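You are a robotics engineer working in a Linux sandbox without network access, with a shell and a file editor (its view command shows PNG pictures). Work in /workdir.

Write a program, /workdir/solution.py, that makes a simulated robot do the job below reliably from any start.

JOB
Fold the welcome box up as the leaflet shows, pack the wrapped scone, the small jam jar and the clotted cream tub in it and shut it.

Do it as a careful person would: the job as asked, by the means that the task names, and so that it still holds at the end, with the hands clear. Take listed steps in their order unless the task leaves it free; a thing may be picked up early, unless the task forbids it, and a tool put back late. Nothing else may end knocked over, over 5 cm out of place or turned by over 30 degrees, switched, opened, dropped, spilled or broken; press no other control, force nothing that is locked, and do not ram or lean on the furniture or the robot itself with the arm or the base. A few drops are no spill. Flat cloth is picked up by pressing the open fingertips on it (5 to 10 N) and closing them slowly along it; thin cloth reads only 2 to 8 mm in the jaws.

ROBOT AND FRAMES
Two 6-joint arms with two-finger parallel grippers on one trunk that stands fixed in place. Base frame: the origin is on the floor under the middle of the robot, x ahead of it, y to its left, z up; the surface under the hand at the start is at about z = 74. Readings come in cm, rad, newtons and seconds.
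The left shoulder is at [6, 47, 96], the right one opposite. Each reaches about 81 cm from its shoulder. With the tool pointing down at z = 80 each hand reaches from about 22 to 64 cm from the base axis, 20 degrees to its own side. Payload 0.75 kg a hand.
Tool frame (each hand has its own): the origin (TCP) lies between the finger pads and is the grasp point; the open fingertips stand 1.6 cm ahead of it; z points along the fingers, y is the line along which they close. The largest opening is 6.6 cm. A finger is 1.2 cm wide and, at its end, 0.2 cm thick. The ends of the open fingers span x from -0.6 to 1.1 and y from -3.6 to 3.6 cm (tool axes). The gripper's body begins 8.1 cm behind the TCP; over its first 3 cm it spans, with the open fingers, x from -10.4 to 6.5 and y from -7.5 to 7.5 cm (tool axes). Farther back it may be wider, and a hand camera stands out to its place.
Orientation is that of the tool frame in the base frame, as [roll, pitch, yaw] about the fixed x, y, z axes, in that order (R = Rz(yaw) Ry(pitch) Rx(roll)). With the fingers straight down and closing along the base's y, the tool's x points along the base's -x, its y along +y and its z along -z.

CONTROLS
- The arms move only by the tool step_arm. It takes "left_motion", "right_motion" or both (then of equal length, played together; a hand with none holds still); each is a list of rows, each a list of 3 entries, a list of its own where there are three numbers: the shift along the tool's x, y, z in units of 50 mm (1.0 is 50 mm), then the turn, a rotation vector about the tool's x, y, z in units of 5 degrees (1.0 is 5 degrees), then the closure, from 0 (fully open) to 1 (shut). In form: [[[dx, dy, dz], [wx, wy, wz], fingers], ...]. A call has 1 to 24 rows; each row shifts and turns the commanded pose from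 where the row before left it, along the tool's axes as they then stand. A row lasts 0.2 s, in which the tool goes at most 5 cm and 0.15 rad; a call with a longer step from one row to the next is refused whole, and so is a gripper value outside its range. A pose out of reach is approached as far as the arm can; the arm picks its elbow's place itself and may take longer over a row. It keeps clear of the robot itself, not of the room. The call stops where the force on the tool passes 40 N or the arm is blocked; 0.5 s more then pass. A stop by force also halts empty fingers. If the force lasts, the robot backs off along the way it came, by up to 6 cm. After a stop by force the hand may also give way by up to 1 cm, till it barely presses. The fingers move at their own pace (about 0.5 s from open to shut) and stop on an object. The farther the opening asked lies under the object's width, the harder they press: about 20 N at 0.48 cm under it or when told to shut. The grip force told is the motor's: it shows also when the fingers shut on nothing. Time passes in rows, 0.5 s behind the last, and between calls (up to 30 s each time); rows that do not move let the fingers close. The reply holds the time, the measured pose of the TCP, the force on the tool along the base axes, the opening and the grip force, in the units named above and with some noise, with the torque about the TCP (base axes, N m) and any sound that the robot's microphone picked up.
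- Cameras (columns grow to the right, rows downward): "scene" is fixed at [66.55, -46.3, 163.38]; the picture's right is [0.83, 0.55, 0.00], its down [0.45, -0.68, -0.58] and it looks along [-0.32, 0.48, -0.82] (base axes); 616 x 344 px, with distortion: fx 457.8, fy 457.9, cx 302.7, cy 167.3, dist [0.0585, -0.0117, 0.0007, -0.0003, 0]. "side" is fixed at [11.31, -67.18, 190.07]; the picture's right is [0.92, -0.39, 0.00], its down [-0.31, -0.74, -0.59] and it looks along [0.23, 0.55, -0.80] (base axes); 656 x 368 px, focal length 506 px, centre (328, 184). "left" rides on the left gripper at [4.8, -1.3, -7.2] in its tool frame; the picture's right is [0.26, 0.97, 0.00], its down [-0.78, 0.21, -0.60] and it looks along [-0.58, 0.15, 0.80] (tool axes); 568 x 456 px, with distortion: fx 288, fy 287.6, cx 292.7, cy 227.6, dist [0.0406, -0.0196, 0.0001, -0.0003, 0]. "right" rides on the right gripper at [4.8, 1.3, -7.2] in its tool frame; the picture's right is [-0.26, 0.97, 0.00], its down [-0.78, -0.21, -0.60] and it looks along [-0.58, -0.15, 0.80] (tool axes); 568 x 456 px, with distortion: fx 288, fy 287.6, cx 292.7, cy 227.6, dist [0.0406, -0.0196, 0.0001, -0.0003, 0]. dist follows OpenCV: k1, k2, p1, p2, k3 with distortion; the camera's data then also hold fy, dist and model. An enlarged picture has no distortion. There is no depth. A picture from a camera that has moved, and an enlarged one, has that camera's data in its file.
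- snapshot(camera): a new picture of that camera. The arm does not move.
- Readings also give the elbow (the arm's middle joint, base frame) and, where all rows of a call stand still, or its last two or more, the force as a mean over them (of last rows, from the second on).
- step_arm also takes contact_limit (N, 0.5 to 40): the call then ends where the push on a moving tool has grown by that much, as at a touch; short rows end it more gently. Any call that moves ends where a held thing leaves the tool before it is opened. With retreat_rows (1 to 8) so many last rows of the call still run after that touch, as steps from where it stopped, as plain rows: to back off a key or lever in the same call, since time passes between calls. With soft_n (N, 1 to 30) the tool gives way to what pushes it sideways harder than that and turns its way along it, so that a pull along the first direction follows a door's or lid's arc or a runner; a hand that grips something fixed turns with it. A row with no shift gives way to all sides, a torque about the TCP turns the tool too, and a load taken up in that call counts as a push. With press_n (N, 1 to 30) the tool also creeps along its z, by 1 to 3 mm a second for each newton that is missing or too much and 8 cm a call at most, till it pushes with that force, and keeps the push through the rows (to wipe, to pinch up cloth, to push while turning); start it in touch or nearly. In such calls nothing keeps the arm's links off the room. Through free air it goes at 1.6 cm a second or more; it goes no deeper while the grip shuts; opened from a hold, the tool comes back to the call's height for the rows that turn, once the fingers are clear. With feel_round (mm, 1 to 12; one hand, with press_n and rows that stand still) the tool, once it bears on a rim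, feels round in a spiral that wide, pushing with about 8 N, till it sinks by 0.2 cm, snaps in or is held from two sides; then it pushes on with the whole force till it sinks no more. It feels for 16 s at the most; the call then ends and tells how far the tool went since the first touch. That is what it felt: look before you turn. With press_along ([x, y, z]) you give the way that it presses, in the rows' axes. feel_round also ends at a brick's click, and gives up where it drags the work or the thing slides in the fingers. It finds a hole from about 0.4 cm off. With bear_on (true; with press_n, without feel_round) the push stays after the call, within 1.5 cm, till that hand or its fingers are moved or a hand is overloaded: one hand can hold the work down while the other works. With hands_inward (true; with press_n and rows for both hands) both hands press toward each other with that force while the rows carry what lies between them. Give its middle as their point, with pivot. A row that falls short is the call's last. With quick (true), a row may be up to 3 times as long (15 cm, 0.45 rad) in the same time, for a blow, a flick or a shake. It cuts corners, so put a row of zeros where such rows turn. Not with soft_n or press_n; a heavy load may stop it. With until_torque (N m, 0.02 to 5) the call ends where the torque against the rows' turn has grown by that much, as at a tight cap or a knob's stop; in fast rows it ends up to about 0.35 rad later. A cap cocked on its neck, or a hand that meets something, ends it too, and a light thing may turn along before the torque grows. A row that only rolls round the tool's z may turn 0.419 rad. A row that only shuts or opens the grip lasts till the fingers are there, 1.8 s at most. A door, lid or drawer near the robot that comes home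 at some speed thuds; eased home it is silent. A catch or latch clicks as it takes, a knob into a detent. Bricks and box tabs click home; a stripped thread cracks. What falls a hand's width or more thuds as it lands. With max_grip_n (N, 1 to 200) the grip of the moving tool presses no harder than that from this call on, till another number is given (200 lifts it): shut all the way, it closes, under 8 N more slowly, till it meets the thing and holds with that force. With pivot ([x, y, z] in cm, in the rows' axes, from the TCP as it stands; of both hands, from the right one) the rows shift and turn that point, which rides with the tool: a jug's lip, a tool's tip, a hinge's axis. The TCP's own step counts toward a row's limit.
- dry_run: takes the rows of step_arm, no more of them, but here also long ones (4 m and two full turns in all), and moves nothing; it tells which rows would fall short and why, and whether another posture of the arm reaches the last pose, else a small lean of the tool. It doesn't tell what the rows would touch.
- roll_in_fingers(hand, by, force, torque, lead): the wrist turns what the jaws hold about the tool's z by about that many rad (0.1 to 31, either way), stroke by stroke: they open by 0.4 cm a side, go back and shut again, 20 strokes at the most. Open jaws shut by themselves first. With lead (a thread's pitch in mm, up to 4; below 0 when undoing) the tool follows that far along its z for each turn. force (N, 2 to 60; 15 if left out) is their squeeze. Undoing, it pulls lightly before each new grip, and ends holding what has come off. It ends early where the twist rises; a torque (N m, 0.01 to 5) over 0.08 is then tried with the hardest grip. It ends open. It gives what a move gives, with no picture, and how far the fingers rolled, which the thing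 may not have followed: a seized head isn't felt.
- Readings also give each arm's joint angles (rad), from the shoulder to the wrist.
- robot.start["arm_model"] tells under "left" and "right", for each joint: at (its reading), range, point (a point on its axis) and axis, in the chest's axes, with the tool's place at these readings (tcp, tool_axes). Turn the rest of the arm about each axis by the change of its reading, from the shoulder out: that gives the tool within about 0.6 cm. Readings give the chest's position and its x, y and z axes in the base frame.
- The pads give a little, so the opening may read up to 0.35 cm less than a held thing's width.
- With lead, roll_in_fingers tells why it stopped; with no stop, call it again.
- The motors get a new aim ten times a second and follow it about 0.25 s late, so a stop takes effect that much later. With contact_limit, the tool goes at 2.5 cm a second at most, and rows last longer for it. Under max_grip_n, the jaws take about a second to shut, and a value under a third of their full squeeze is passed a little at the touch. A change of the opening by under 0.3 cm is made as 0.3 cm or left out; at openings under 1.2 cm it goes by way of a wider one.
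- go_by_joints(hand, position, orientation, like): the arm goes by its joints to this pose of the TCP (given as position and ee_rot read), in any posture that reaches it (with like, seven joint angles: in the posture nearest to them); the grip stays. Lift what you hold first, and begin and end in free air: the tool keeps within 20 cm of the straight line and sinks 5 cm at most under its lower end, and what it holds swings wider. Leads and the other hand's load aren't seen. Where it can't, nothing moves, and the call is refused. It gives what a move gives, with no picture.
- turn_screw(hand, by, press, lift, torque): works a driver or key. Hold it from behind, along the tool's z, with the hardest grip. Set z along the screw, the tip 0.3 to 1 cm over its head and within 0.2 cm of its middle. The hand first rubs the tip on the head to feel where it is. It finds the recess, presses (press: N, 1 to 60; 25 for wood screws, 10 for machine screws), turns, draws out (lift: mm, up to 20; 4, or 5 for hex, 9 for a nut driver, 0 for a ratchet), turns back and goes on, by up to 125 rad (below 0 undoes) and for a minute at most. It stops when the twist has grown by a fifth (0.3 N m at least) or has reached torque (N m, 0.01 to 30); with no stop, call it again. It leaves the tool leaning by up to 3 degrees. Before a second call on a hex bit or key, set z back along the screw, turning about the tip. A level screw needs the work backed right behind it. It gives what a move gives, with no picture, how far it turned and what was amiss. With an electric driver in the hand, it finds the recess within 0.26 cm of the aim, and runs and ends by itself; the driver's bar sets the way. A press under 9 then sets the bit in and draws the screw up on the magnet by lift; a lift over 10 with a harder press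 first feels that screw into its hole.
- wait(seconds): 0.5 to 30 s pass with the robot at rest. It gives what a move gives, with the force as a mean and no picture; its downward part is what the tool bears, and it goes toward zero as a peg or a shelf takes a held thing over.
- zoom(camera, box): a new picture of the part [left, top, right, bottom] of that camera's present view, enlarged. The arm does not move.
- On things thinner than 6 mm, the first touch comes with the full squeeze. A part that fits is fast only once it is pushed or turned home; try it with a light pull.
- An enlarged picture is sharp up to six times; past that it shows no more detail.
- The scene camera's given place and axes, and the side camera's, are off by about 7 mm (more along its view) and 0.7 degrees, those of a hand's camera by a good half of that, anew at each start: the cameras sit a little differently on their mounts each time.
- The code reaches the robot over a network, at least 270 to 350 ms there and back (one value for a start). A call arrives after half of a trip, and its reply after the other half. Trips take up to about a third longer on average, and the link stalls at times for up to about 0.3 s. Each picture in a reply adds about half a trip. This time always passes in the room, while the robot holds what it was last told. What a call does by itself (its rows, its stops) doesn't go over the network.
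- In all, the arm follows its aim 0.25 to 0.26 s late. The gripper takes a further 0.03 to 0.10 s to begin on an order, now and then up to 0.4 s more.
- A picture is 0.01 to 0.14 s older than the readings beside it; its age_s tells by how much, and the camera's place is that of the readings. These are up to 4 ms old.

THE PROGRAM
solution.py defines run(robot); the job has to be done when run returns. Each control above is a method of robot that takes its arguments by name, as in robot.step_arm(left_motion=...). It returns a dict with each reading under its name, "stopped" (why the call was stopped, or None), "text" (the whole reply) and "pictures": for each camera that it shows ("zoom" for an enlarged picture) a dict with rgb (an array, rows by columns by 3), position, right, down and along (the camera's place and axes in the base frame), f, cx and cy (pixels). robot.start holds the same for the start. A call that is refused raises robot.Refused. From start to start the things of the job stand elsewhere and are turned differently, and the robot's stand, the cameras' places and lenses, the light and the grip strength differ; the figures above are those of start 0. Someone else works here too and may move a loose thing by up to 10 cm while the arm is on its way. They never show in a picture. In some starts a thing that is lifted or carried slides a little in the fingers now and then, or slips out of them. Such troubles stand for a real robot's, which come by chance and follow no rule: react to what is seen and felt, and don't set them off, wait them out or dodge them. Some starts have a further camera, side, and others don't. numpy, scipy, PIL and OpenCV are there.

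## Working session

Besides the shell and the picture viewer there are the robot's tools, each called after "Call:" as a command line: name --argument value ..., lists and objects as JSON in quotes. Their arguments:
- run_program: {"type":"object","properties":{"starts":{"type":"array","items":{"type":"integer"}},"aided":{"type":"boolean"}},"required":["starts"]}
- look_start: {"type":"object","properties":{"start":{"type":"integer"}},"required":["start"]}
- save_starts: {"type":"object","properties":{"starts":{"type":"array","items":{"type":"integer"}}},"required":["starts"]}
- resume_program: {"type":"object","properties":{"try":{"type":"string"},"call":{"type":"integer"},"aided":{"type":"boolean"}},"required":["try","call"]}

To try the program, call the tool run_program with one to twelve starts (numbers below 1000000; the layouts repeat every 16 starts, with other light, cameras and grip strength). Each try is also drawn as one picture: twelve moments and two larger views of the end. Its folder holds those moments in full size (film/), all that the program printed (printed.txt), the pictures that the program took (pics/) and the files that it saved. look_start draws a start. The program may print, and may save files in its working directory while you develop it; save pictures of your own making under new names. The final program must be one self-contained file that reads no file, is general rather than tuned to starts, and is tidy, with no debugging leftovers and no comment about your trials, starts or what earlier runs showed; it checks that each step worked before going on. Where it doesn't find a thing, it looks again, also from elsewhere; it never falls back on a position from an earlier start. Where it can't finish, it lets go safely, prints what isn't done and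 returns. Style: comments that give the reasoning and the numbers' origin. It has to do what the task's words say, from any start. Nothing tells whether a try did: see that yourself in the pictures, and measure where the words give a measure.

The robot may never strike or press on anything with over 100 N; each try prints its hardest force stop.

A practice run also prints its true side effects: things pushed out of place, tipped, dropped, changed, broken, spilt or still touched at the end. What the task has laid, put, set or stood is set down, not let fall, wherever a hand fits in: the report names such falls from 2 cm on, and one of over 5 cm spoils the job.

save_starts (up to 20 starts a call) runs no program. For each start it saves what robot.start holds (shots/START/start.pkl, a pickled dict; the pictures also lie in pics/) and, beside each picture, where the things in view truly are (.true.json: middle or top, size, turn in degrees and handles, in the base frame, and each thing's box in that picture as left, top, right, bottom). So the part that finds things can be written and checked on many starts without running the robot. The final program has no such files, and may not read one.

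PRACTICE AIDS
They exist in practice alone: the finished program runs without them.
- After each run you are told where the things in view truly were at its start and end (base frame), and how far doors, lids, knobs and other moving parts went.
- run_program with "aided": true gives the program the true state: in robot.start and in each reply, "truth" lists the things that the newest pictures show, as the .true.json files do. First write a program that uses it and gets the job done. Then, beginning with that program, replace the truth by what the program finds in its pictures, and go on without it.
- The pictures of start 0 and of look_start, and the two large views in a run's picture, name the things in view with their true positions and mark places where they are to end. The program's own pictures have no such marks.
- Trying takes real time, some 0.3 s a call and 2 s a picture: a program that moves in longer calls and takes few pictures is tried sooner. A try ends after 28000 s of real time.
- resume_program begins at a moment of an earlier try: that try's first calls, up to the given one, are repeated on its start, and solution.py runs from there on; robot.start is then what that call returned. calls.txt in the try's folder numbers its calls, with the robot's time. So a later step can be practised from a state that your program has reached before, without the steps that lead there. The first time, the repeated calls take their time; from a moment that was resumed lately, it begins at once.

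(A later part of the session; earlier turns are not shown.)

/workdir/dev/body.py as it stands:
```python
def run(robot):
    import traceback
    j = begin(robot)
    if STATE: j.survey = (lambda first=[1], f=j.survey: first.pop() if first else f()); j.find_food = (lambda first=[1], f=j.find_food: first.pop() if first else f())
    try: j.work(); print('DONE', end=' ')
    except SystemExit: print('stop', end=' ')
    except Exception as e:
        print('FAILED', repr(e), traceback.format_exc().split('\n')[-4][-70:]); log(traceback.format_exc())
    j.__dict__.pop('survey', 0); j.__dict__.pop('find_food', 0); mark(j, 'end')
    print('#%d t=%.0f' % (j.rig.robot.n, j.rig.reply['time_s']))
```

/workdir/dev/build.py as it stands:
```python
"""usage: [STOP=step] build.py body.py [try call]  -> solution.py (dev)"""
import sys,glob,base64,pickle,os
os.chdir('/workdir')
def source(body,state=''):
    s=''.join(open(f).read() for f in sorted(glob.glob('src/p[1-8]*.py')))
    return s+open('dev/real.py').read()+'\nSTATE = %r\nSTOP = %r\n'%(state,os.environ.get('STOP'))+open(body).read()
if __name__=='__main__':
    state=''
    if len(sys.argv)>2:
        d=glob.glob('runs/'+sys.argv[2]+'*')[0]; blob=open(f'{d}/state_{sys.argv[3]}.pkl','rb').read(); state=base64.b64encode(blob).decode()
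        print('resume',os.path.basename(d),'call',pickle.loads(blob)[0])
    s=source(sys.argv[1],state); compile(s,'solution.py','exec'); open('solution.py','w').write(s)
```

```bash
cd /workdir
f(){ sed -n "/raise the front/,\$p" runs/080_start$1/log.txt | sed -E 's/ (nbe|fbe)[=~][0-9]+//g' | cut -c1-170 | head -$2; }; f 7 16; echo; f 1 13; echo; f 2 34; echo; f 5 14 | tail -8
```

```text
[487 t=1114] raise the front
  #496 look 0.76 err(0.12 -0.10 0.2) 
  #509 pinched tip[2.51, -16.08, 3.95] F[-5, 0, 2] w0.20 box(37.4 -5.7 0.5) front=21 top=8 inner=6 ns=91 nfe=92 fs=91 ffe=89 t0
  #512 hook tip[2.51, -13.04, 3.44] F[-9, -5, 3] w0.22 box(37.4 -5.7 0.6) front=5 top=10 inner=95 ns=91 nfe=92 fs=91 ffe=89 t0
  #514 wall tip[2.59, -10.86, 7.02] F[-11, -11, 2] w0.22 box(37.4 -5.7 0.6) front=46 top=5 inner=65 ns=91 nfe=92 fs=91 ffe=89 t0
  #524 look 0.78 err(0.23 -0.07 -0.1) 
  => box(37.4 -5.7 0.7) front=23 inner=54 ns=91 nfe=92 fs=91 ffe=89
[524 t=1209] lock the front
  #531 look 0.73 err(0.07 0.20 0.0) 
   STOP stopped in row 6 (right hand): the force on the tool passed its limit at 40 N (the readings are from after the stop); the commanded pose is now the measured one
  #540 ! stopped in row 6 (right hand): the force on the tool passed its limit at 40 N (the readings are from after the stop); the commanded pose is now the measured one 
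  #550 look 0.43 err(0.29 -3.30 -0.3) front+32 top+33 inner+22
  #557 look 0.79 err(0.13 0.06 -0.3) 
  => box(37.3 -2.2 3.3) front=20 inner=66 ns=91 nfe=90 fs=91 ffe=89
[557 t=1282] lock the front
  #568 look 0.81 err(0.06 -0.11 0.2) 

[398 t=936] raise the front
  #407 look 0.74 err(-0.03 -0.09 -0.0) 
  #420 pinched tip[2.44, -15.8, 3.98] F[-1, -3, 2] w0.19 box(37.5 -5.5 0.3) front=23 top=7 inner=5 ns=92 nfe=90 fs=91 ffe=88 t0
  #423 hook tip[2.53, -13.16, 3.34] F[-9, -6, 3] w0.22 box(37.5 -5.5 0.5) front=7 top=10 inner=95 ns=92 nfe=90 fs=91 ffe=88 t0
  #425 wall tip[2.51, -10.82, 6.97] F[-11, -12, 2] w0.22 box(37.5 -5.5 1.0) front=49 top=5 inner=63 ns=92 nfe=90 fs=91 ffe=88 t0
  #435 look 0.77 err(0.06 -0.02 -0.5) 
  => box(37.6 -5.5 1.0) front=25 inner=54 ns=92 nfe=90 fs=91 ffe=88
[435 t=1033] lock the front
  #442 look 0.72 err(-0.08 0.12 -0.3) 
   STOP stopped in row 2 (right hand): the force on the tool passed its limit at 40 N (the readings are from after the stop); the commanded pose is now the measured one
  #451 ! stopped in row 2 (right hand): the force on the tool passed its limit at 40 N (the readings are from after the stop); the commanded pose is now the measured one 
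  #461 look 0.39 err(0.27 0.81 -1.0) inner-7
  #468 look 0.52 err(0.11 0.51 -0.1) inner-6 nbe+4

[331 t=714] raise the front
  #340 look 0.79 err(0.03 -0.12 -0.0) 
  #353 pinched tip[2.61, -15.86, 3.95] F[-2, -1, 3] w0.20 box(37.7 -5.9 0.6) front=22 top=7 inner=6 ns=92 nfe=89 fs=91 ffe=90 t0
  #356 hook tip[2.55, -12.98, 3.42] F[-9, -6, 2] w0.21 box(37.7 -5.9 0.7) front=6 top=10 inner=94 ns=92 nfe=89 fs=91 ffe=90 t0
  #358 wall tip[2.58, -10.77, 7.04] F[-10, -11, 2] w0.21 box(37.7 -5.8 0.7) front=49 top=5 inner=63 ns=92 nfe=89 fs=91 ffe=90 t0
  #368 look 0.73 err(-0.10 0.13 0.4) 
  => box(37.8 -5.9 0.7) front=24 inner=53 ns=92 nfe=89 fs=91 ffe=90
[368 t=803] lock the front
  #375 look 0.72 err(-0.03 0.23 0.1) 
  #388 squeezed tip[1.99, -6.8, 2.03] F[-4, 0, 7] w1.36 box(37.7 -5.8 1.3) front=91 top=39 inner=130 ns=92 nfe=90 fs=92 ffe=90 t0
  #395 N14 tip[1.97, -7.33, 1.73] F[-2, 0, 6] w0.88 box(37.8 -5.9 1.3) front=90 top=61 inner=118 ns=92 nfe=90 fs=92 ffe=90 t0
  #397 N20 tip[1.97, -7.35, 1.69] F[-1, 1, 5] w0.88 box(37.8 -5.9 1.2) front=90 top=68 inner=112 ns=92 nfe=90 fs=92 ffe=90 t0
  #399 open tip[-6.58, -7.3, 5.64] F[2, -3, 26] w0.00 box(37.8 -5.9 0.7) front=90 top=71 inner=78 ns=92 nfe=90 fs=92 ffe=90 t0
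  #405 R7 tip[6.53, -7.52, 5.79] F[0, -1, 16] w0.00 box(37.8 -5.9 0.7) front=89 top=74 inner=76 ns=92 nfe=90 fs=92 ffe=90 t0
  #407 R14 tip[6.54, -7.54, 5.79] F[-7, -4, 22] w0.00 box(37.8 -5.9 0.7) front=89 top=75 inner=76 ns=92 nfe=90 fs=92 ffe=90 t0
  #409 R21 tip[6.55, -7.55, 5.79] F[0, 1, 34] w0.00 box(37.8 -5.9 0.7) front=89 top=76 inner=76 ns=92 nfe=90 fs=92 ffe=90 t0
  #419 look 0.67 err(0.02 0.10 0.4) top-9 inner+9
  => box(37.8 -5.9 0.7) front=52 top=44 inner=75 ns=92 nfe=89 fs=92 ffe=89
[419 t=904] lock the front
  #425 look 0.67 err(-0.02 0.17 0.0) top-9 inner+9
  #437 squeezed tip[2.13, -4.71, 2.98] F[-8, -3, 19] w4.55 box(37.8 -5.8 1.3) front=76 top=10 inner=111 ns=92 nfe=89 fs=92 ffe=99 t0
  #444 N14 tip[1.92, -4.57, 2.11] F[-5, 0, 9] w4.56 box(37.9 -5.9 0.5) front=76 top=21 inner=101 ns=92 nfe=89 fs=92 ffe=97 t0
  #446 N20 tip[1.91, -4.62, 2.04] F[-2, 3, 8] w4.55 box(37.9 -5.9 0.6) front=76 top=23 inner=100 ns=92 nfe=89 fs=92 ffe=96 t0
  #448 open tip[-6.72, -7.25, 5.38] F[-4, 13, 23] w0.00 box(38.2 -6.2 -1.4) front=76 top=33 inner=90 ns=92 nfe=89 fs=92 ffe=96 t0
  #455 R7 tip[6.49, -6.94, 5.59] F[6, 3, 15] w0.00 box(38.1 -6.2 -1.4) front=78 top=36 inner=89 ns=92 nfe=89 fs=92 ffe=95 t0
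  #457 R14 tip[6.5, -6.81, 5.57] F[0, 0, 18] w0.00 box(38.1 -6.3 -1.4) front=78 top=36 inner=89 ns=92 nfe=89 fs=92 ffe=95 t1
  #459 R21 tip[6.11, -6.45, 5.32] F[1, 6, 23] w0.00 box(38.2 -6.3 -1.4) front=80 top=33 inner=94 back=-2 ns=92 nfe=89 fs=92 ffe=94 t2
  #469 look 0.68 err(0.01 0.15 0.0) top+3
  => box(38.1 -6.4 -0.7) front=52 top=31 inner=78 ns=92 nfe=89 fs=92 ffe=89
[469 t=1004] lock the front
  #475 look 0.66 err(0.04 0.17 -0.3) 
  #487 squeezed tip[2.01, -4.94, 2.65] F[-10, -4, 18] w4.58 box(38.1 -6.3 -0.7) front=73 top=11 inner=109 ns=92 nfe=90 fs=92 ffe=90 t0
  #493 N14 tip[1.77, -4.69, 2.02] F[-5, -1, 9] w4.51 box(38.2 -6.4 -0.7) front=75 top=16 inner=106 ns=92 nfe=90 fs=92 ffe=90 t0
  #495 N20 tip[1.79, -4.72, 1.93] F[-3, 1, 8] w4.49 box(38.2 -6.4 -0.7) front=76 top=17 inner=106 ns=92 nfe=90 fs=92 ffe=90 t0

  => box(37.6 -5.7 0.4) front=25 inner=54 ns=92 nfe=90 fs=90 ffe=88
[348 t=804] lock the front
  #355 look 0.72 err(0.19 0.09 -0.0) 
  #368 squeezed tip[2.17, -7.32, 1.97] F[-3, 0, 8] w0.92 box(37.6 -5.7 0.8) front=91 top=52 inner=125 ns=92 nfe=90 fs=91 ffe=90 t0
  #375 N14 tip[2.2, -7.48, 1.83] F[-1, 0, 6] w0.88 box(37.6 -5.7 0.9) front=90 top=66 inner=114 ns=92 nfe=90 fs=91 ffe=90 t0
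  #377 N20 tip[2.2, -7.41, 1.79] F[-1, 1, 7] w0.89 box(37.6 -5.8 0.9) front=90 top=71 inner=109 ns=92 nfe=90 fs=91 ffe=90 t0
   SOUND heard: click, click
  #379 open tip[-6.42, -7.54, 5.75] F[1, -3, 27] w0.00 box(37.6 -5.8 0.9) front=90 top=88 inner=93 ns=91 nfe=90 fs=91 ffe=90 t0
```

```bash
cd /workdir; ls; wc -l src/*.py dev/body.py dev/build.py dev/real.py
```

```text
__pycache__
dev
pics
runs
shots
solution.py
src
start0
  108 src/p1_geom.py
  264 src/p2_arm.py
   91 src/p3_box.py
  324 src/p4_eyes.py
   42 src/p4b_items.py
  185 src/p5_look.py
  568 src/p6_job.py
   90 src/p7_plan.py
   10 dev/body.py
   12 dev/build.py
  161 dev/real.py
 1855 total
```

```bash
cd /workdir; cat src/p1_geom.py src/p2_arm.py src/p3_box.py
```

```text
from collections import Counter
from contextlib import suppress
from copy import copy
from functools import partial

import cv2
import numpy as np
from scipy import ndimage
from scipy.optimize import least_squares
from scipy.spatial.transform import Rotation

TABLE = 74.0
UP = np.array([0.0, 0.0, 1.0])


class Trouble(Exception):
    """A step did not work, and trying it again did not help."""


# ---------------------------------------------------------------- geometry

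def unit(v):
    v = np.asarray(v, float)
    return v / np.linalg.norm(v)


def cross(a, b):
    return np.array([a[1] * b[2] - a[2] * b[1], a[2] * b[0] - a[0] * b[2], a[0] * b[1] - a[1] * b[0]])


def about(axis, angle):
    """The rotation by angle (rad) about a unit axis."""
    x, y, z = axis
    c, s = np.cos(angle), np.sin(angle)
    k = 1 - c
    return np.array([[c + k * x * x, k * x * y - s * z, k * x * z + s * y],
                     [k * x * y + s * z, c + k * y * y, k * y * z - s * x],
                     [k * x * z - s * y, k * y * z + s * x, c + k * z * z]])


def from_vector(w):
    angle = np.linalg.norm(w)
    return about(np.asarray(w) / angle, angle) if angle > 1e-12 else np.eye(3)


def to_vector(R):
    return Rotation.from_matrix(R).as_rotvec()


def nearest_rotation(M):
    u, _, vt = np.linalg.svd(np.asarray(M, float))
    return u @ vt


def sind(a):
    return np.sin(np.radians(a))


def cosd(a):
    return np.cos(np.radians(a))


def tool_axes(heading, lean_x=0.0, lean_y=0.0):
    """Tool axes for fingers pointing down, with the big camera sticking out toward heading and
    the gripper's body leant toward +x and +y (all in degrees)."""
    return (about((0, 1, 0), np.radians(lean_x)) @ about((1, 0, 0), -np.radians(lean_y))
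            @ about(UP, np.radians(heading)) @ np.diag([-1.0, 1.0, -1.0]))


class Chain:
    """One arm's kinematics. The third of the seven joints told is a dummy that never turns."""

    USED = [0, 1, 3, 4, 5, 6]

    def __init__(self, model, chest):
        self.q0 = np.array(model["at"])[self.USED]
        self.limits = np.array(model["range"])[self.USED]
        self.points = np.array(model["point"])[self.USED] + chest
        self.axes = np.array([unit(model["axis"][j]) for j in self.USED])
        self.p0 = np.array(model["tcp"]) + chest
        self.R0 = nearest_rotation(np.array(model["tool_axes"]).T)

    def links(self, q):
        """The tool's place and axes, and each joint's point and axis."""
        R, t = np.eye(3), np.zeros(3)
        points, axes = np.empty((6, 3)), np.empty((6, 3))
        for j in range(6):
            points[j], axes[j] = R @ self.points[j] + t, R @ self.axes[j]
            R = R @ about(self.axes[j], q[j] - self.q0[j])
            t = points[j] - R @ self.points[j]
        return R @ self.p0 + t, R @ self.R0, points, axes

    def pose(self, q):
        return self.links(q)[:2]

    def solve(self, p, R, q):
        """Damped Newton steps from q; gives the joint angles and what is left of the error (cm)."""
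        q = np.array(q, float)
        for _ in range(60):
            at, axes_at, points, axes = self.links(q)
            # A radian counts as 20 cm, the length of the hand.
            error = np.r_[p - at, 20 * to_vector(R @ axes_at.T)]
            if np.linalg.norm(error) < 2e-3:
                break
            J = np.vstack([np.cross(axes, at - points).T, 20 * axes.T])
            step = np.linalg.solve(J.T @ J + 0.2 * np.eye(6), J.T @ error)
            q = np.clip(q + step * min(1, 0.4 / (np.abs(step).max() + 1e-9)), *self.limits.T)
        return q, np.linalg.norm(error)


# ---------------------------------------------------------------- arms

OPEN = 6.6
# The middle of the fingers' ends in the tool frame, and a fingertip's thickness.
TIP = np.array([0.3, 0.0, 1.65])
TIP_THICK = 0.18
# The joints' stiffness (N cm / rad), and the lag (rad) by which they trail their aim against friction.
STIFFNESS = np.array([15000.0, 20000.0, 35000.0, 4500.0, 12000.0, 1500.0])
FRICTION = np.array([0.0025, 0.017, 0.0077, 0.0025, 0.0033, 0.0025])
# Balls that cover the open hand, in the tool frame: x, y, z and radius.
HAND = np.array([(0.3, s * y, z, r) for s in (-1, 1) for y, z, r in ((3.4, 0.7, 1.0), (3.9, -1.8, 1.8), (4.5, -5, 2.8), (5.5, -8.8, 2.6))]
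                + [(0, 0, -9, 3), (0, 0, -13, 4), (0, 0, -19, 4.5), (-5, 0, -12, 3), (-9, 0, -11.7, 3.5), (5, 0, -8, 2.4)])
# The corners of the open fingers' ends and bases, the wrist and both cameras, in the tool frame.
HULL = np.array([(x, y, z) for xs, half, zs in (((-0.2, 0.8), 3.5, (1.65,)), ((-2.5, 3.1), 7.5, (-7.5, -10)), ((-4, 4), 4, (-22,)),
                                               ((-11.5, -7), 2.3, (-9, -14)), ((6.3,), 2.3, (-6.5, -9)))
                 for x in xs for y in (-half, half) for z in zs])
# The hands keep between the robot's platform and the leaflet's stand, which leans back by 20 degrees.
NEAR_X, FAR_X = 19.0, 52.0


def extent(p, R):
    """How far a hand reaches toward the leaflet, and downward."""
    hull = p + HULL @ R.T
    return np.array([(hull[:, 0] - 0.36 * (hull[:, 2] - TABLE)).max(), -hull[:, 2].min()])


def told_pose(reply, name):
    """A tool's pose as the robot reads it."""
    return np.array(reply[name + "_position"]), Rotation.from_euler("xyz", reply[name + "_ee_rot"]).as_matrix()


class Way:
    """A waypoint: the tool's pose, the opening (cm) and the force (N) to push with."""

    def __init__(self, p, R, width, push=(0, 0, 0), shut=False):
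        self.p, self.R, self.width, self.shut = np.array(p, float), R, width, shut
        self.push = np.array(push, float)

    def moved(self, by):
        return Way(self.p + by, self.R, self.width, shut=self.shut)

    def back(self, by):
        return self.moved(-by * self.R[:, 2])


class Arm:
    """One arm: where it is wanted, and the aim that its soft joints need to get there."""

    def __init__(self, name, start):
        self.name = name
        self.side = 1 if name == "left" else -1
        self.chain = Chain(start["arm_model"][name], np.round(start["chest position"]))
        self.zero = np.zeros(6)           # true joint angles less their readings
        self.longer = 0.0                 # how much farther the fingers reach than the readings tell
        self.q = self.chain.q0.copy()     # the readings wanted
        self.read = self.q.copy()
        self.width, self.closure, self.push = OPEN, 0.0, np.zeros(3)
        # At the start the robot aims straight down, and the hand hangs about 0.5 cm under that aim.
        self.aim = (self.chain.p0 + 0.5 * UP, tool_axes(0))
        self.loaded = self.q.copy()
        self.sense = np.zeros(6)          # the way each joint last went, -1 to 1
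        self.trim = np.zeros(6)           # a measured correction of the aim
        self.command = self.q.copy()      # the joint angles aimed at
        p, R = told_pose(start, name)
        eye, camera = given_pose(start["pictures"][name])
        self.mount, self.mount_error = ((eye - p) @ R, R.T @ camera), np.zeros(6)
        self.checks = 1                   # how often the robot's own aim was checked against the readings

    def pose(self, q=None):
        p, R = self.chain.pose((self.read if q is None else q) + self.zero)
        return p + self.longer * R[:, 2], R

    def camera(self, q=None):
        p, R = self.chain.pose((self.read if q is None else q) + self.zero)
        return p + R @ (self.mount[0] + self.mount_error[:3]), R @ from_vector(self.mount_error[3:]) @ self.mount[1]

    def balls(self, q):
        """Middles and radii of balls that cover the hand and the forearm."""
        p, R, points, _ = self.chain.links(q + self.zero)
        return np.r_[p + HAND[:, :3] @ R.T, np.linspace(points[4], points[2], 7)], np.r_[HAND[:, 3], np.full(7, 4.5)]

    def gap(self, q, other):
        """How near this arm comes to the other one at these joint angles."""
        (a, r), (b, s) = self.balls(q), other.balls(other.q)
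        return (np.linalg.norm(a[:, None] - b, axis=2) - r[:, None] - s).min()

    def tip(self):
        p, R = self.pose()
        return p + R @ TIP

    def way(self):
        return Way(*self.pose(self.q), self.width, self.push, self.closure == 1 and self.width > 0)

    def solve(self, way, q):
        q, error = self.chain.solve(way.p - self.longer * way.R[:, 2], way.R, q + self.zero)
        return q - self.zero, error

    def posture(self, way):
        """Joint angles for a pose with the wrist bent the usual way, or None if out of reach."""
        to = way.p - 20 * way.R[:, 2] - self.chain.points[1]
        waist = np.arctan2(-self.side * to[1], to[0])
        for roll in (0.0, 2.0, -2.0):
            seed = np.array([waist * np.sign(self.chain.q0[0]), 0.5, 1.2, 0.0, 1.3, roll])
            q, error = self.solve(way, seed)
            if error < 0.05 and q[4] > 0:
                return q
        return None

    def row(self, q, closure, push):
        """The step_arm row that brings the joints to q while the fingertips push with that force."""
        p, R, points, axes = self.chain.links(q)
        loaded = q + np.cross(axes, p + R @ TIP - points) @ push / STIFFNESS
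        self.sense = np.clip(self.sense + (loaded - self.loaded) / 0.0005, -1, 1)
        # The motors make up for most of the arm's weight. What is left bends each joint in
        # proportion to the weight's lever (cm), which also adds to the shoulder's friction.
        hand = p - 14 * R[:, 2]
        lever = [cross(at - points[j], UP) @ axes[j]
                 for j, at in ((1, hand), (1, points[2]), (2, hand), (5, hand - 9 * R[:, 0]))]
        sag = 1e-3 * np.array([0, 0.24 * lever[0] + 0.2 * lever[1], 0.12 * lever[2], 0, 0, 0.4 * lever[3]])
        friction = FRICTION + np.array([0, 3e-4 * (abs(lever[0]) - 40), 0, 0, 0, 0])
        self.command = loaded + sag + self.sense * friction + self.trim
        p, R = self.chain.pose(self.command)
        p0, R0 = self.aim
        shift, turn = R0.T @ (p - p0), to_vector(R0.T @ R)
        shift *= min(1, 4.95 / (np.linalg.norm(shift) + 1e-9))
        turn *= min(1, 0.148 / (np.linalg.norm(turn) + 1e-9))
        self.aim = (p0 + R0 @ shift, R0 @ from_vector(turn))
        self.q, self.loaded, self.closure, self.push = q, loaded, closure, push
        return [(shift / 5).tolist(), np.degrees(turn / 5).tolist(), float(np.clip(closure, 0, 1))]

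    def line(self, ways, speed=3.5):
        """Steps (q, closure, push) along straight lines through the waypoints; speed in cm a row."""
        steps, q, last, closure = [], self.q, self.way(), self.closure
        for way in ways:
            turn = to_vector(last.R.T @ way.R)
            goal = 1.0 if way.shut else 1 - way.width / OPEN
            count = int(np.ceil(max(np.linalg.norm(way.p - last.p) / speed,
                                    np.linalg.norm(turn) / min(0.12, 0.04 + 0.05 * speed),
                                    np.linalg.norm(way.push - last.push) / 4, abs(goal - closure) / 0.35, 1e-3)))
            for f in np.arange(1, count + 1) / count:
                q, error = self.solve(Way(last.p + f * (way.p - last.p), last.R @ from_vector(f * turn), 0), q)
                if error > 0.15:
                    raise Trouble(f"the {self.name} hand cannot reach {np.round(way.p).tolist()}")
                steps.append((q, closure + f * (goal - closure), last.push + f * (way.push - last.push)))
            last, closure = way, goal
        self.width = last.width
        return steps

    def swing(self, way):
        """Steps to a waypoint with all joints turning evenly, for long moves through free air."""
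        q = self.posture(way)
        if q is None:
            raise Trouble(f"the {self.name} hand cannot reach {np.round(way.p).tolist()}")
        poses = [self.pose(self.q + f * (q - self.q)) for f in np.linspace(0, 1, 9)]
        count = int(np.ceil(8 * max(max(np.linalg.norm(b[0] - a[0]) / 4.0,
                                        np.linalg.norm(to_vector(a[1].T @ b[1])) / 0.135)
                                    for a, b in zip(poses, poses[1:])) + 1e-3))
        steps, goal, self.width = [], 1.0 if way.shut else 1 - way.width / OPEN, way.width
        # On its way the hand comes no lower and no nearer to the leaflet than at its ends.
        bounds = np.max([extent(*poses[0]), extent(*poses[-1]), (FAR_X - 2, -np.inf)], 0)
        for f in np.arange(1, count + 1) / count:
            between = self.q + f * (q - self.q)
            p, R = self.pose(between)
            far, low = np.maximum(extent(p, R) - bounds, 0)
            steps.append((self.solve(Way(p + (-far, 0, low), R, 0), between)[0],
                          self.closure + f * (goal - self.closure), np.zeros(3)))
        return steps


class Stopped(Exception):
    """The robot ended a move early."""


class Rig:
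    """Both arms."""

    heard = ""

    def __init__(self, robot):
        self.robot, self.reply = robot, robot.start
        self.left, self.right = Arm("left", robot.start), Arm("right", robot.start)
        self.arms = (self.left, self.right)

    def took(self, reply):
        self.reply = reply
        self.heard += str(reply.get("heard", ""))
        for arm in self.arms:
            # The angles are told to 0.001 rad, 0.05 cm at the hand; the hand's place is told more finely.
            q = np.array(reply[arm.name + "_joint angles"])[Chain.USED]
            p, _, points, axes = arm.chain.links(q)
            J = np.cross(axes, p - points).T
            arm.read = q + J.T @ np.linalg.solve(J @ J.T + 400 * np.eye(3), told_pose(self.reply, arm.name)[0] - p)
        return reply

    def opening(self, arm):
        return self.reply[arm.name + "_width"]

    def force(self, arm):
        return np.array(self.reply[arm.name + "_wrist_force"])

    def restart(self, arm):
        """After a move that ended early, the robot aims at about where the hand is."""
        arm.aim, arm.q, arm.loaded = told_pose(self.reply, arm.name), arm.read.copy(), arm.read.copy()
        arm.push, arm.sense, arm.checks = np.zeros(3), np.zeros(6), 0

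    def play(self, paths, **options):
        """Plays {arm: steps} together; the shorter path waits at its end."""
        count = max(map(len, paths.values()), default=0)
        for first in range(0, count, 24):
            rows = {arm.name + "_motion": [arm.row(*steps[min(k, len(steps) - 1)])
                                           for k in range(first, min(count, first + 24))]
                    for arm, steps in paths.items()}
            reply = self.took(self.robot.step_arm(**rows, **options))
            short = [key for key in reply if "out of reach" in key]
            if reply["stopped"]:
                for arm in self.arms:
                    self.restart(arm)
                raise Stopped(reply["stopped"])
            if short:
                for arm in paths:
                    self.restart(arm)
                raise Stopped(f"{short[0]}: {reply[short[0]]}")

    def move(self, arm, *ways, speed=3.5, **options):
        self.play({arm: arm.line(ways, speed)}, **options)

    def swing(self, goals):
        for arm in goals:
            arm.trim[:] = 0
        self.play({arm: arm.swing(way) for arm, way in goals.items()})
        for arm in goals:
            # Rows only tell changes. In free air, the readings show what the robot aims at.
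            arm.checks = min(arm.checks + 1, 4)
            (p0, R0), (p, R) = arm.aim, arm.chain.pose(arm.command + arm.read - arm.q)
            arm.aim = (p0 + (p - p0) / arm.checks, R0 @ from_vector(to_vector(R0.T @ R) / arm.checks))

    def picture(self, arm=None):
        """A new picture from an arm's camera or from the scene camera."""
        name = arm.name if arm else "scene"
        data = self.robot.snapshot(camera=name)["pictures"][name]
        if arm is None:
            return Picture(data)
        # The picture comes without readings, but the camera's told place gives them.
        eye, camera = given_pose(data)
        R = camera @ arm.mount[1].T
        arm.read = arm.chain.solve(eye - R @ arm.mount[0], R, arm.read)[0]
        return Picture(data, arm.camera())

    def rest(self, seconds):
        self.took(self.robot.wait(seconds=seconds))

    def settle(self, arm, tolerance=0.15):
        """In free air: corrects the aim by what the readings show."""
        if np.linalg.norm(arm.pose(arm.q)[0] - arm.pose()[0]) > tolerance:
            arm.trim += np.clip(arm.q - arm.read, -0.02, 0.02)
            self.play({arm: [(arm.q, arm.closure, arm.push)]})

    def squeeze(self, arm, newtons):
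        """Shuts the fingers on something with this force and gives their opening."""
        self.play({arm: [(arm.q, 1.0, arm.push)] * 6}, max_grip_n=newtons)
        arm.width = self.opening(arm)
        return arm.width


# ---------------------------------------------------------------- the box

# The box's frame stands on the table under the middle of its base: x across the box, away from
# the robot, y toward the lid. Outlines are those of the flat blank, in cm.
BOARD = 0.3
AXIS_Z = 0.14
SIDE_X, WALL_Y, EAR_Y, WING_X = 8.65, 8.17, 7.82, 8.19
TOP_Y, INNER_Y, END_Y, LID_Y, FLAP_Y = 13.47, 14.14, 19.12, 13.47, 28.8
SIDE_HEIGHT, WALL_HEIGHT, WING_WIDTH, FLAP_WIDTH = 5.13, 5.3, 4.38, 4.3


def mirrored(half):
    return half + [(-x, y) for x, y in half[::-1]]


def make_panels():
    """name: (parent, outline, a point of the crease, the direction from the crease into the panel)"""
    panels = {
        "base": (None, mirrored([(SIDE_X, -WALL_Y), (SIDE_X, WALL_Y)]), None, None),
        "front": ("base", mirrored([(8.66, -TOP_Y), (8.66, -WALL_Y)]), (0, -WALL_Y), (0, -1)),
        "top": ("front", mirrored([(8.28, -INNER_Y), (8.28, -TOP_Y)]), (0, -TOP_Y), (0, -1)),
        "inner": ("top", mirrored([(7.95, -END_Y), (8.25, -INNER_Y)]), (0, -INNER_Y), (0, -1)),
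        "back": ("base", mirrored([(8.55, WALL_Y), (8.55, LID_Y)]), (0, WALL_Y), (0, 1)),
        "lid": ("back", mirrored([(WING_X, LID_Y), (WING_X, FLAP_Y)]), (0, LID_Y), (0, 1)),
        "flap": ("lid", mirrored([(7.68, FLAP_Y), (6.5, 33.1)]), (0, FLAP_Y), (0, 1)),
    }
    wing = [(WING_X, 14.0), (8.95, 14.2), (9.86, 14.77), (10.79, 15.78), (11.69, 17.17), (12.56, 18.9),
            (12.56, 26.25), (WING_X, 27.95)]
    side = [(SIDE_X, -EAR_Y), (13.78, -EAR_Y), (13.78, EAR_Y), (SIDE_X, EAR_Y)]
    ear = [(8.9, EAR_Y), (13.59, EAR_Y), (13.59, 11.71), (12.56, 13.73), (8.9, 13.73)]
    for s, name in ((-1, "near"), (1, "far")):
        panels[name + " side"] = ("base", [(s * x, y) for x, y in side[::s]], (s * SIDE_X, 0), (s, 0))
        panels[name + " wing"] = ("lid", [(s * x, y) for x, y in wing[::s]], (s * WING_X, 0), (s, 0))
        for e, end in ((-1, "front"), (1, "back")):
            panels[f"{name} {end} ear"] = (name + " side", [(s * x, e * y) for x, y in ear[::s * e]],
                                           (0, e * EAR_Y), (0, e))
    return panels


PANELS = make_panels()
NEAR_FAR = {-1: "near", 1: "far"}
FRONT_BACK = {-1: "front", 1: "back"}


class Box:
    """Where the box stands and how far each crease is folded (degrees)."""

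    def __init__(self, x, y, yaw, folds=None):
        self.origin, self.yaw = np.array([x, y, TABLE]), yaw
        self.axes = about(UP, np.radians(yaw))
        self.folds = dict.fromkeys(PANELS, 0.0) | (folds or {})

    def but(self, **folds):
        return Box(*self.origin[:2], self.yaw, self.folds | folds)

    def point(self, at):
        return self.origin + np.asarray(at, float) @ self.axes.T

    def local(self, p):
        return (np.asarray(p, float) - self.origin) @ self.axes

    def placing(self, name):
        """(R, t) that carry the panel from the flat blank to its place in the box's frame."""
        parent, _, crease, out = PANELS[name]
        if parent is None:
            return np.eye(3), np.zeros(3)
        R, t = self.placing(parent)
        turn, pivot = about((out[1], -out[0], 0), np.radians(self.folds[name])), np.array([*crease, AXIS_Z])
        return R @ turn, t + R @ (pivot - turn @ pivot)

    def on(self, name, flat):
        """Points given on the flat blank, in the box's frame."""
        R, t = self.placing(name)
        return np.asarray(flat, float) @ R.T + t

    def way(self, at, axes, width, finger=0, push=(0, 0, 0), shut=False):
        """A waypoint in the box's frame. At `at` is the middle of the fingertips or, with finger
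        +1 or -1, the inner edge of the fingertip on that side of the tool's y."""
        R = self.axes @ axes
        p = self.point(at) - R @ (TIP + (0, finger * width / 2, 0))
        return Way(p, R, width, self.axes @ np.array(push, float), shut)

    def touch(self, at, normal, axes, width, finger=0, newtons=0.0):
        """A waypoint at which a corner of the fingertip, 1 cm wide, bears on a face."""
        return self.way(at + normal * 0.5 * abs(normal @ axes[:, 0]), axes, width, finger, -normal * newtons)

    def outside(self, name, flat):
        """A point of the face that lay on the table, and that face's normal."""
        return self.on(name, (*flat, 0)), -self.placing(name)[0] @ UP
```

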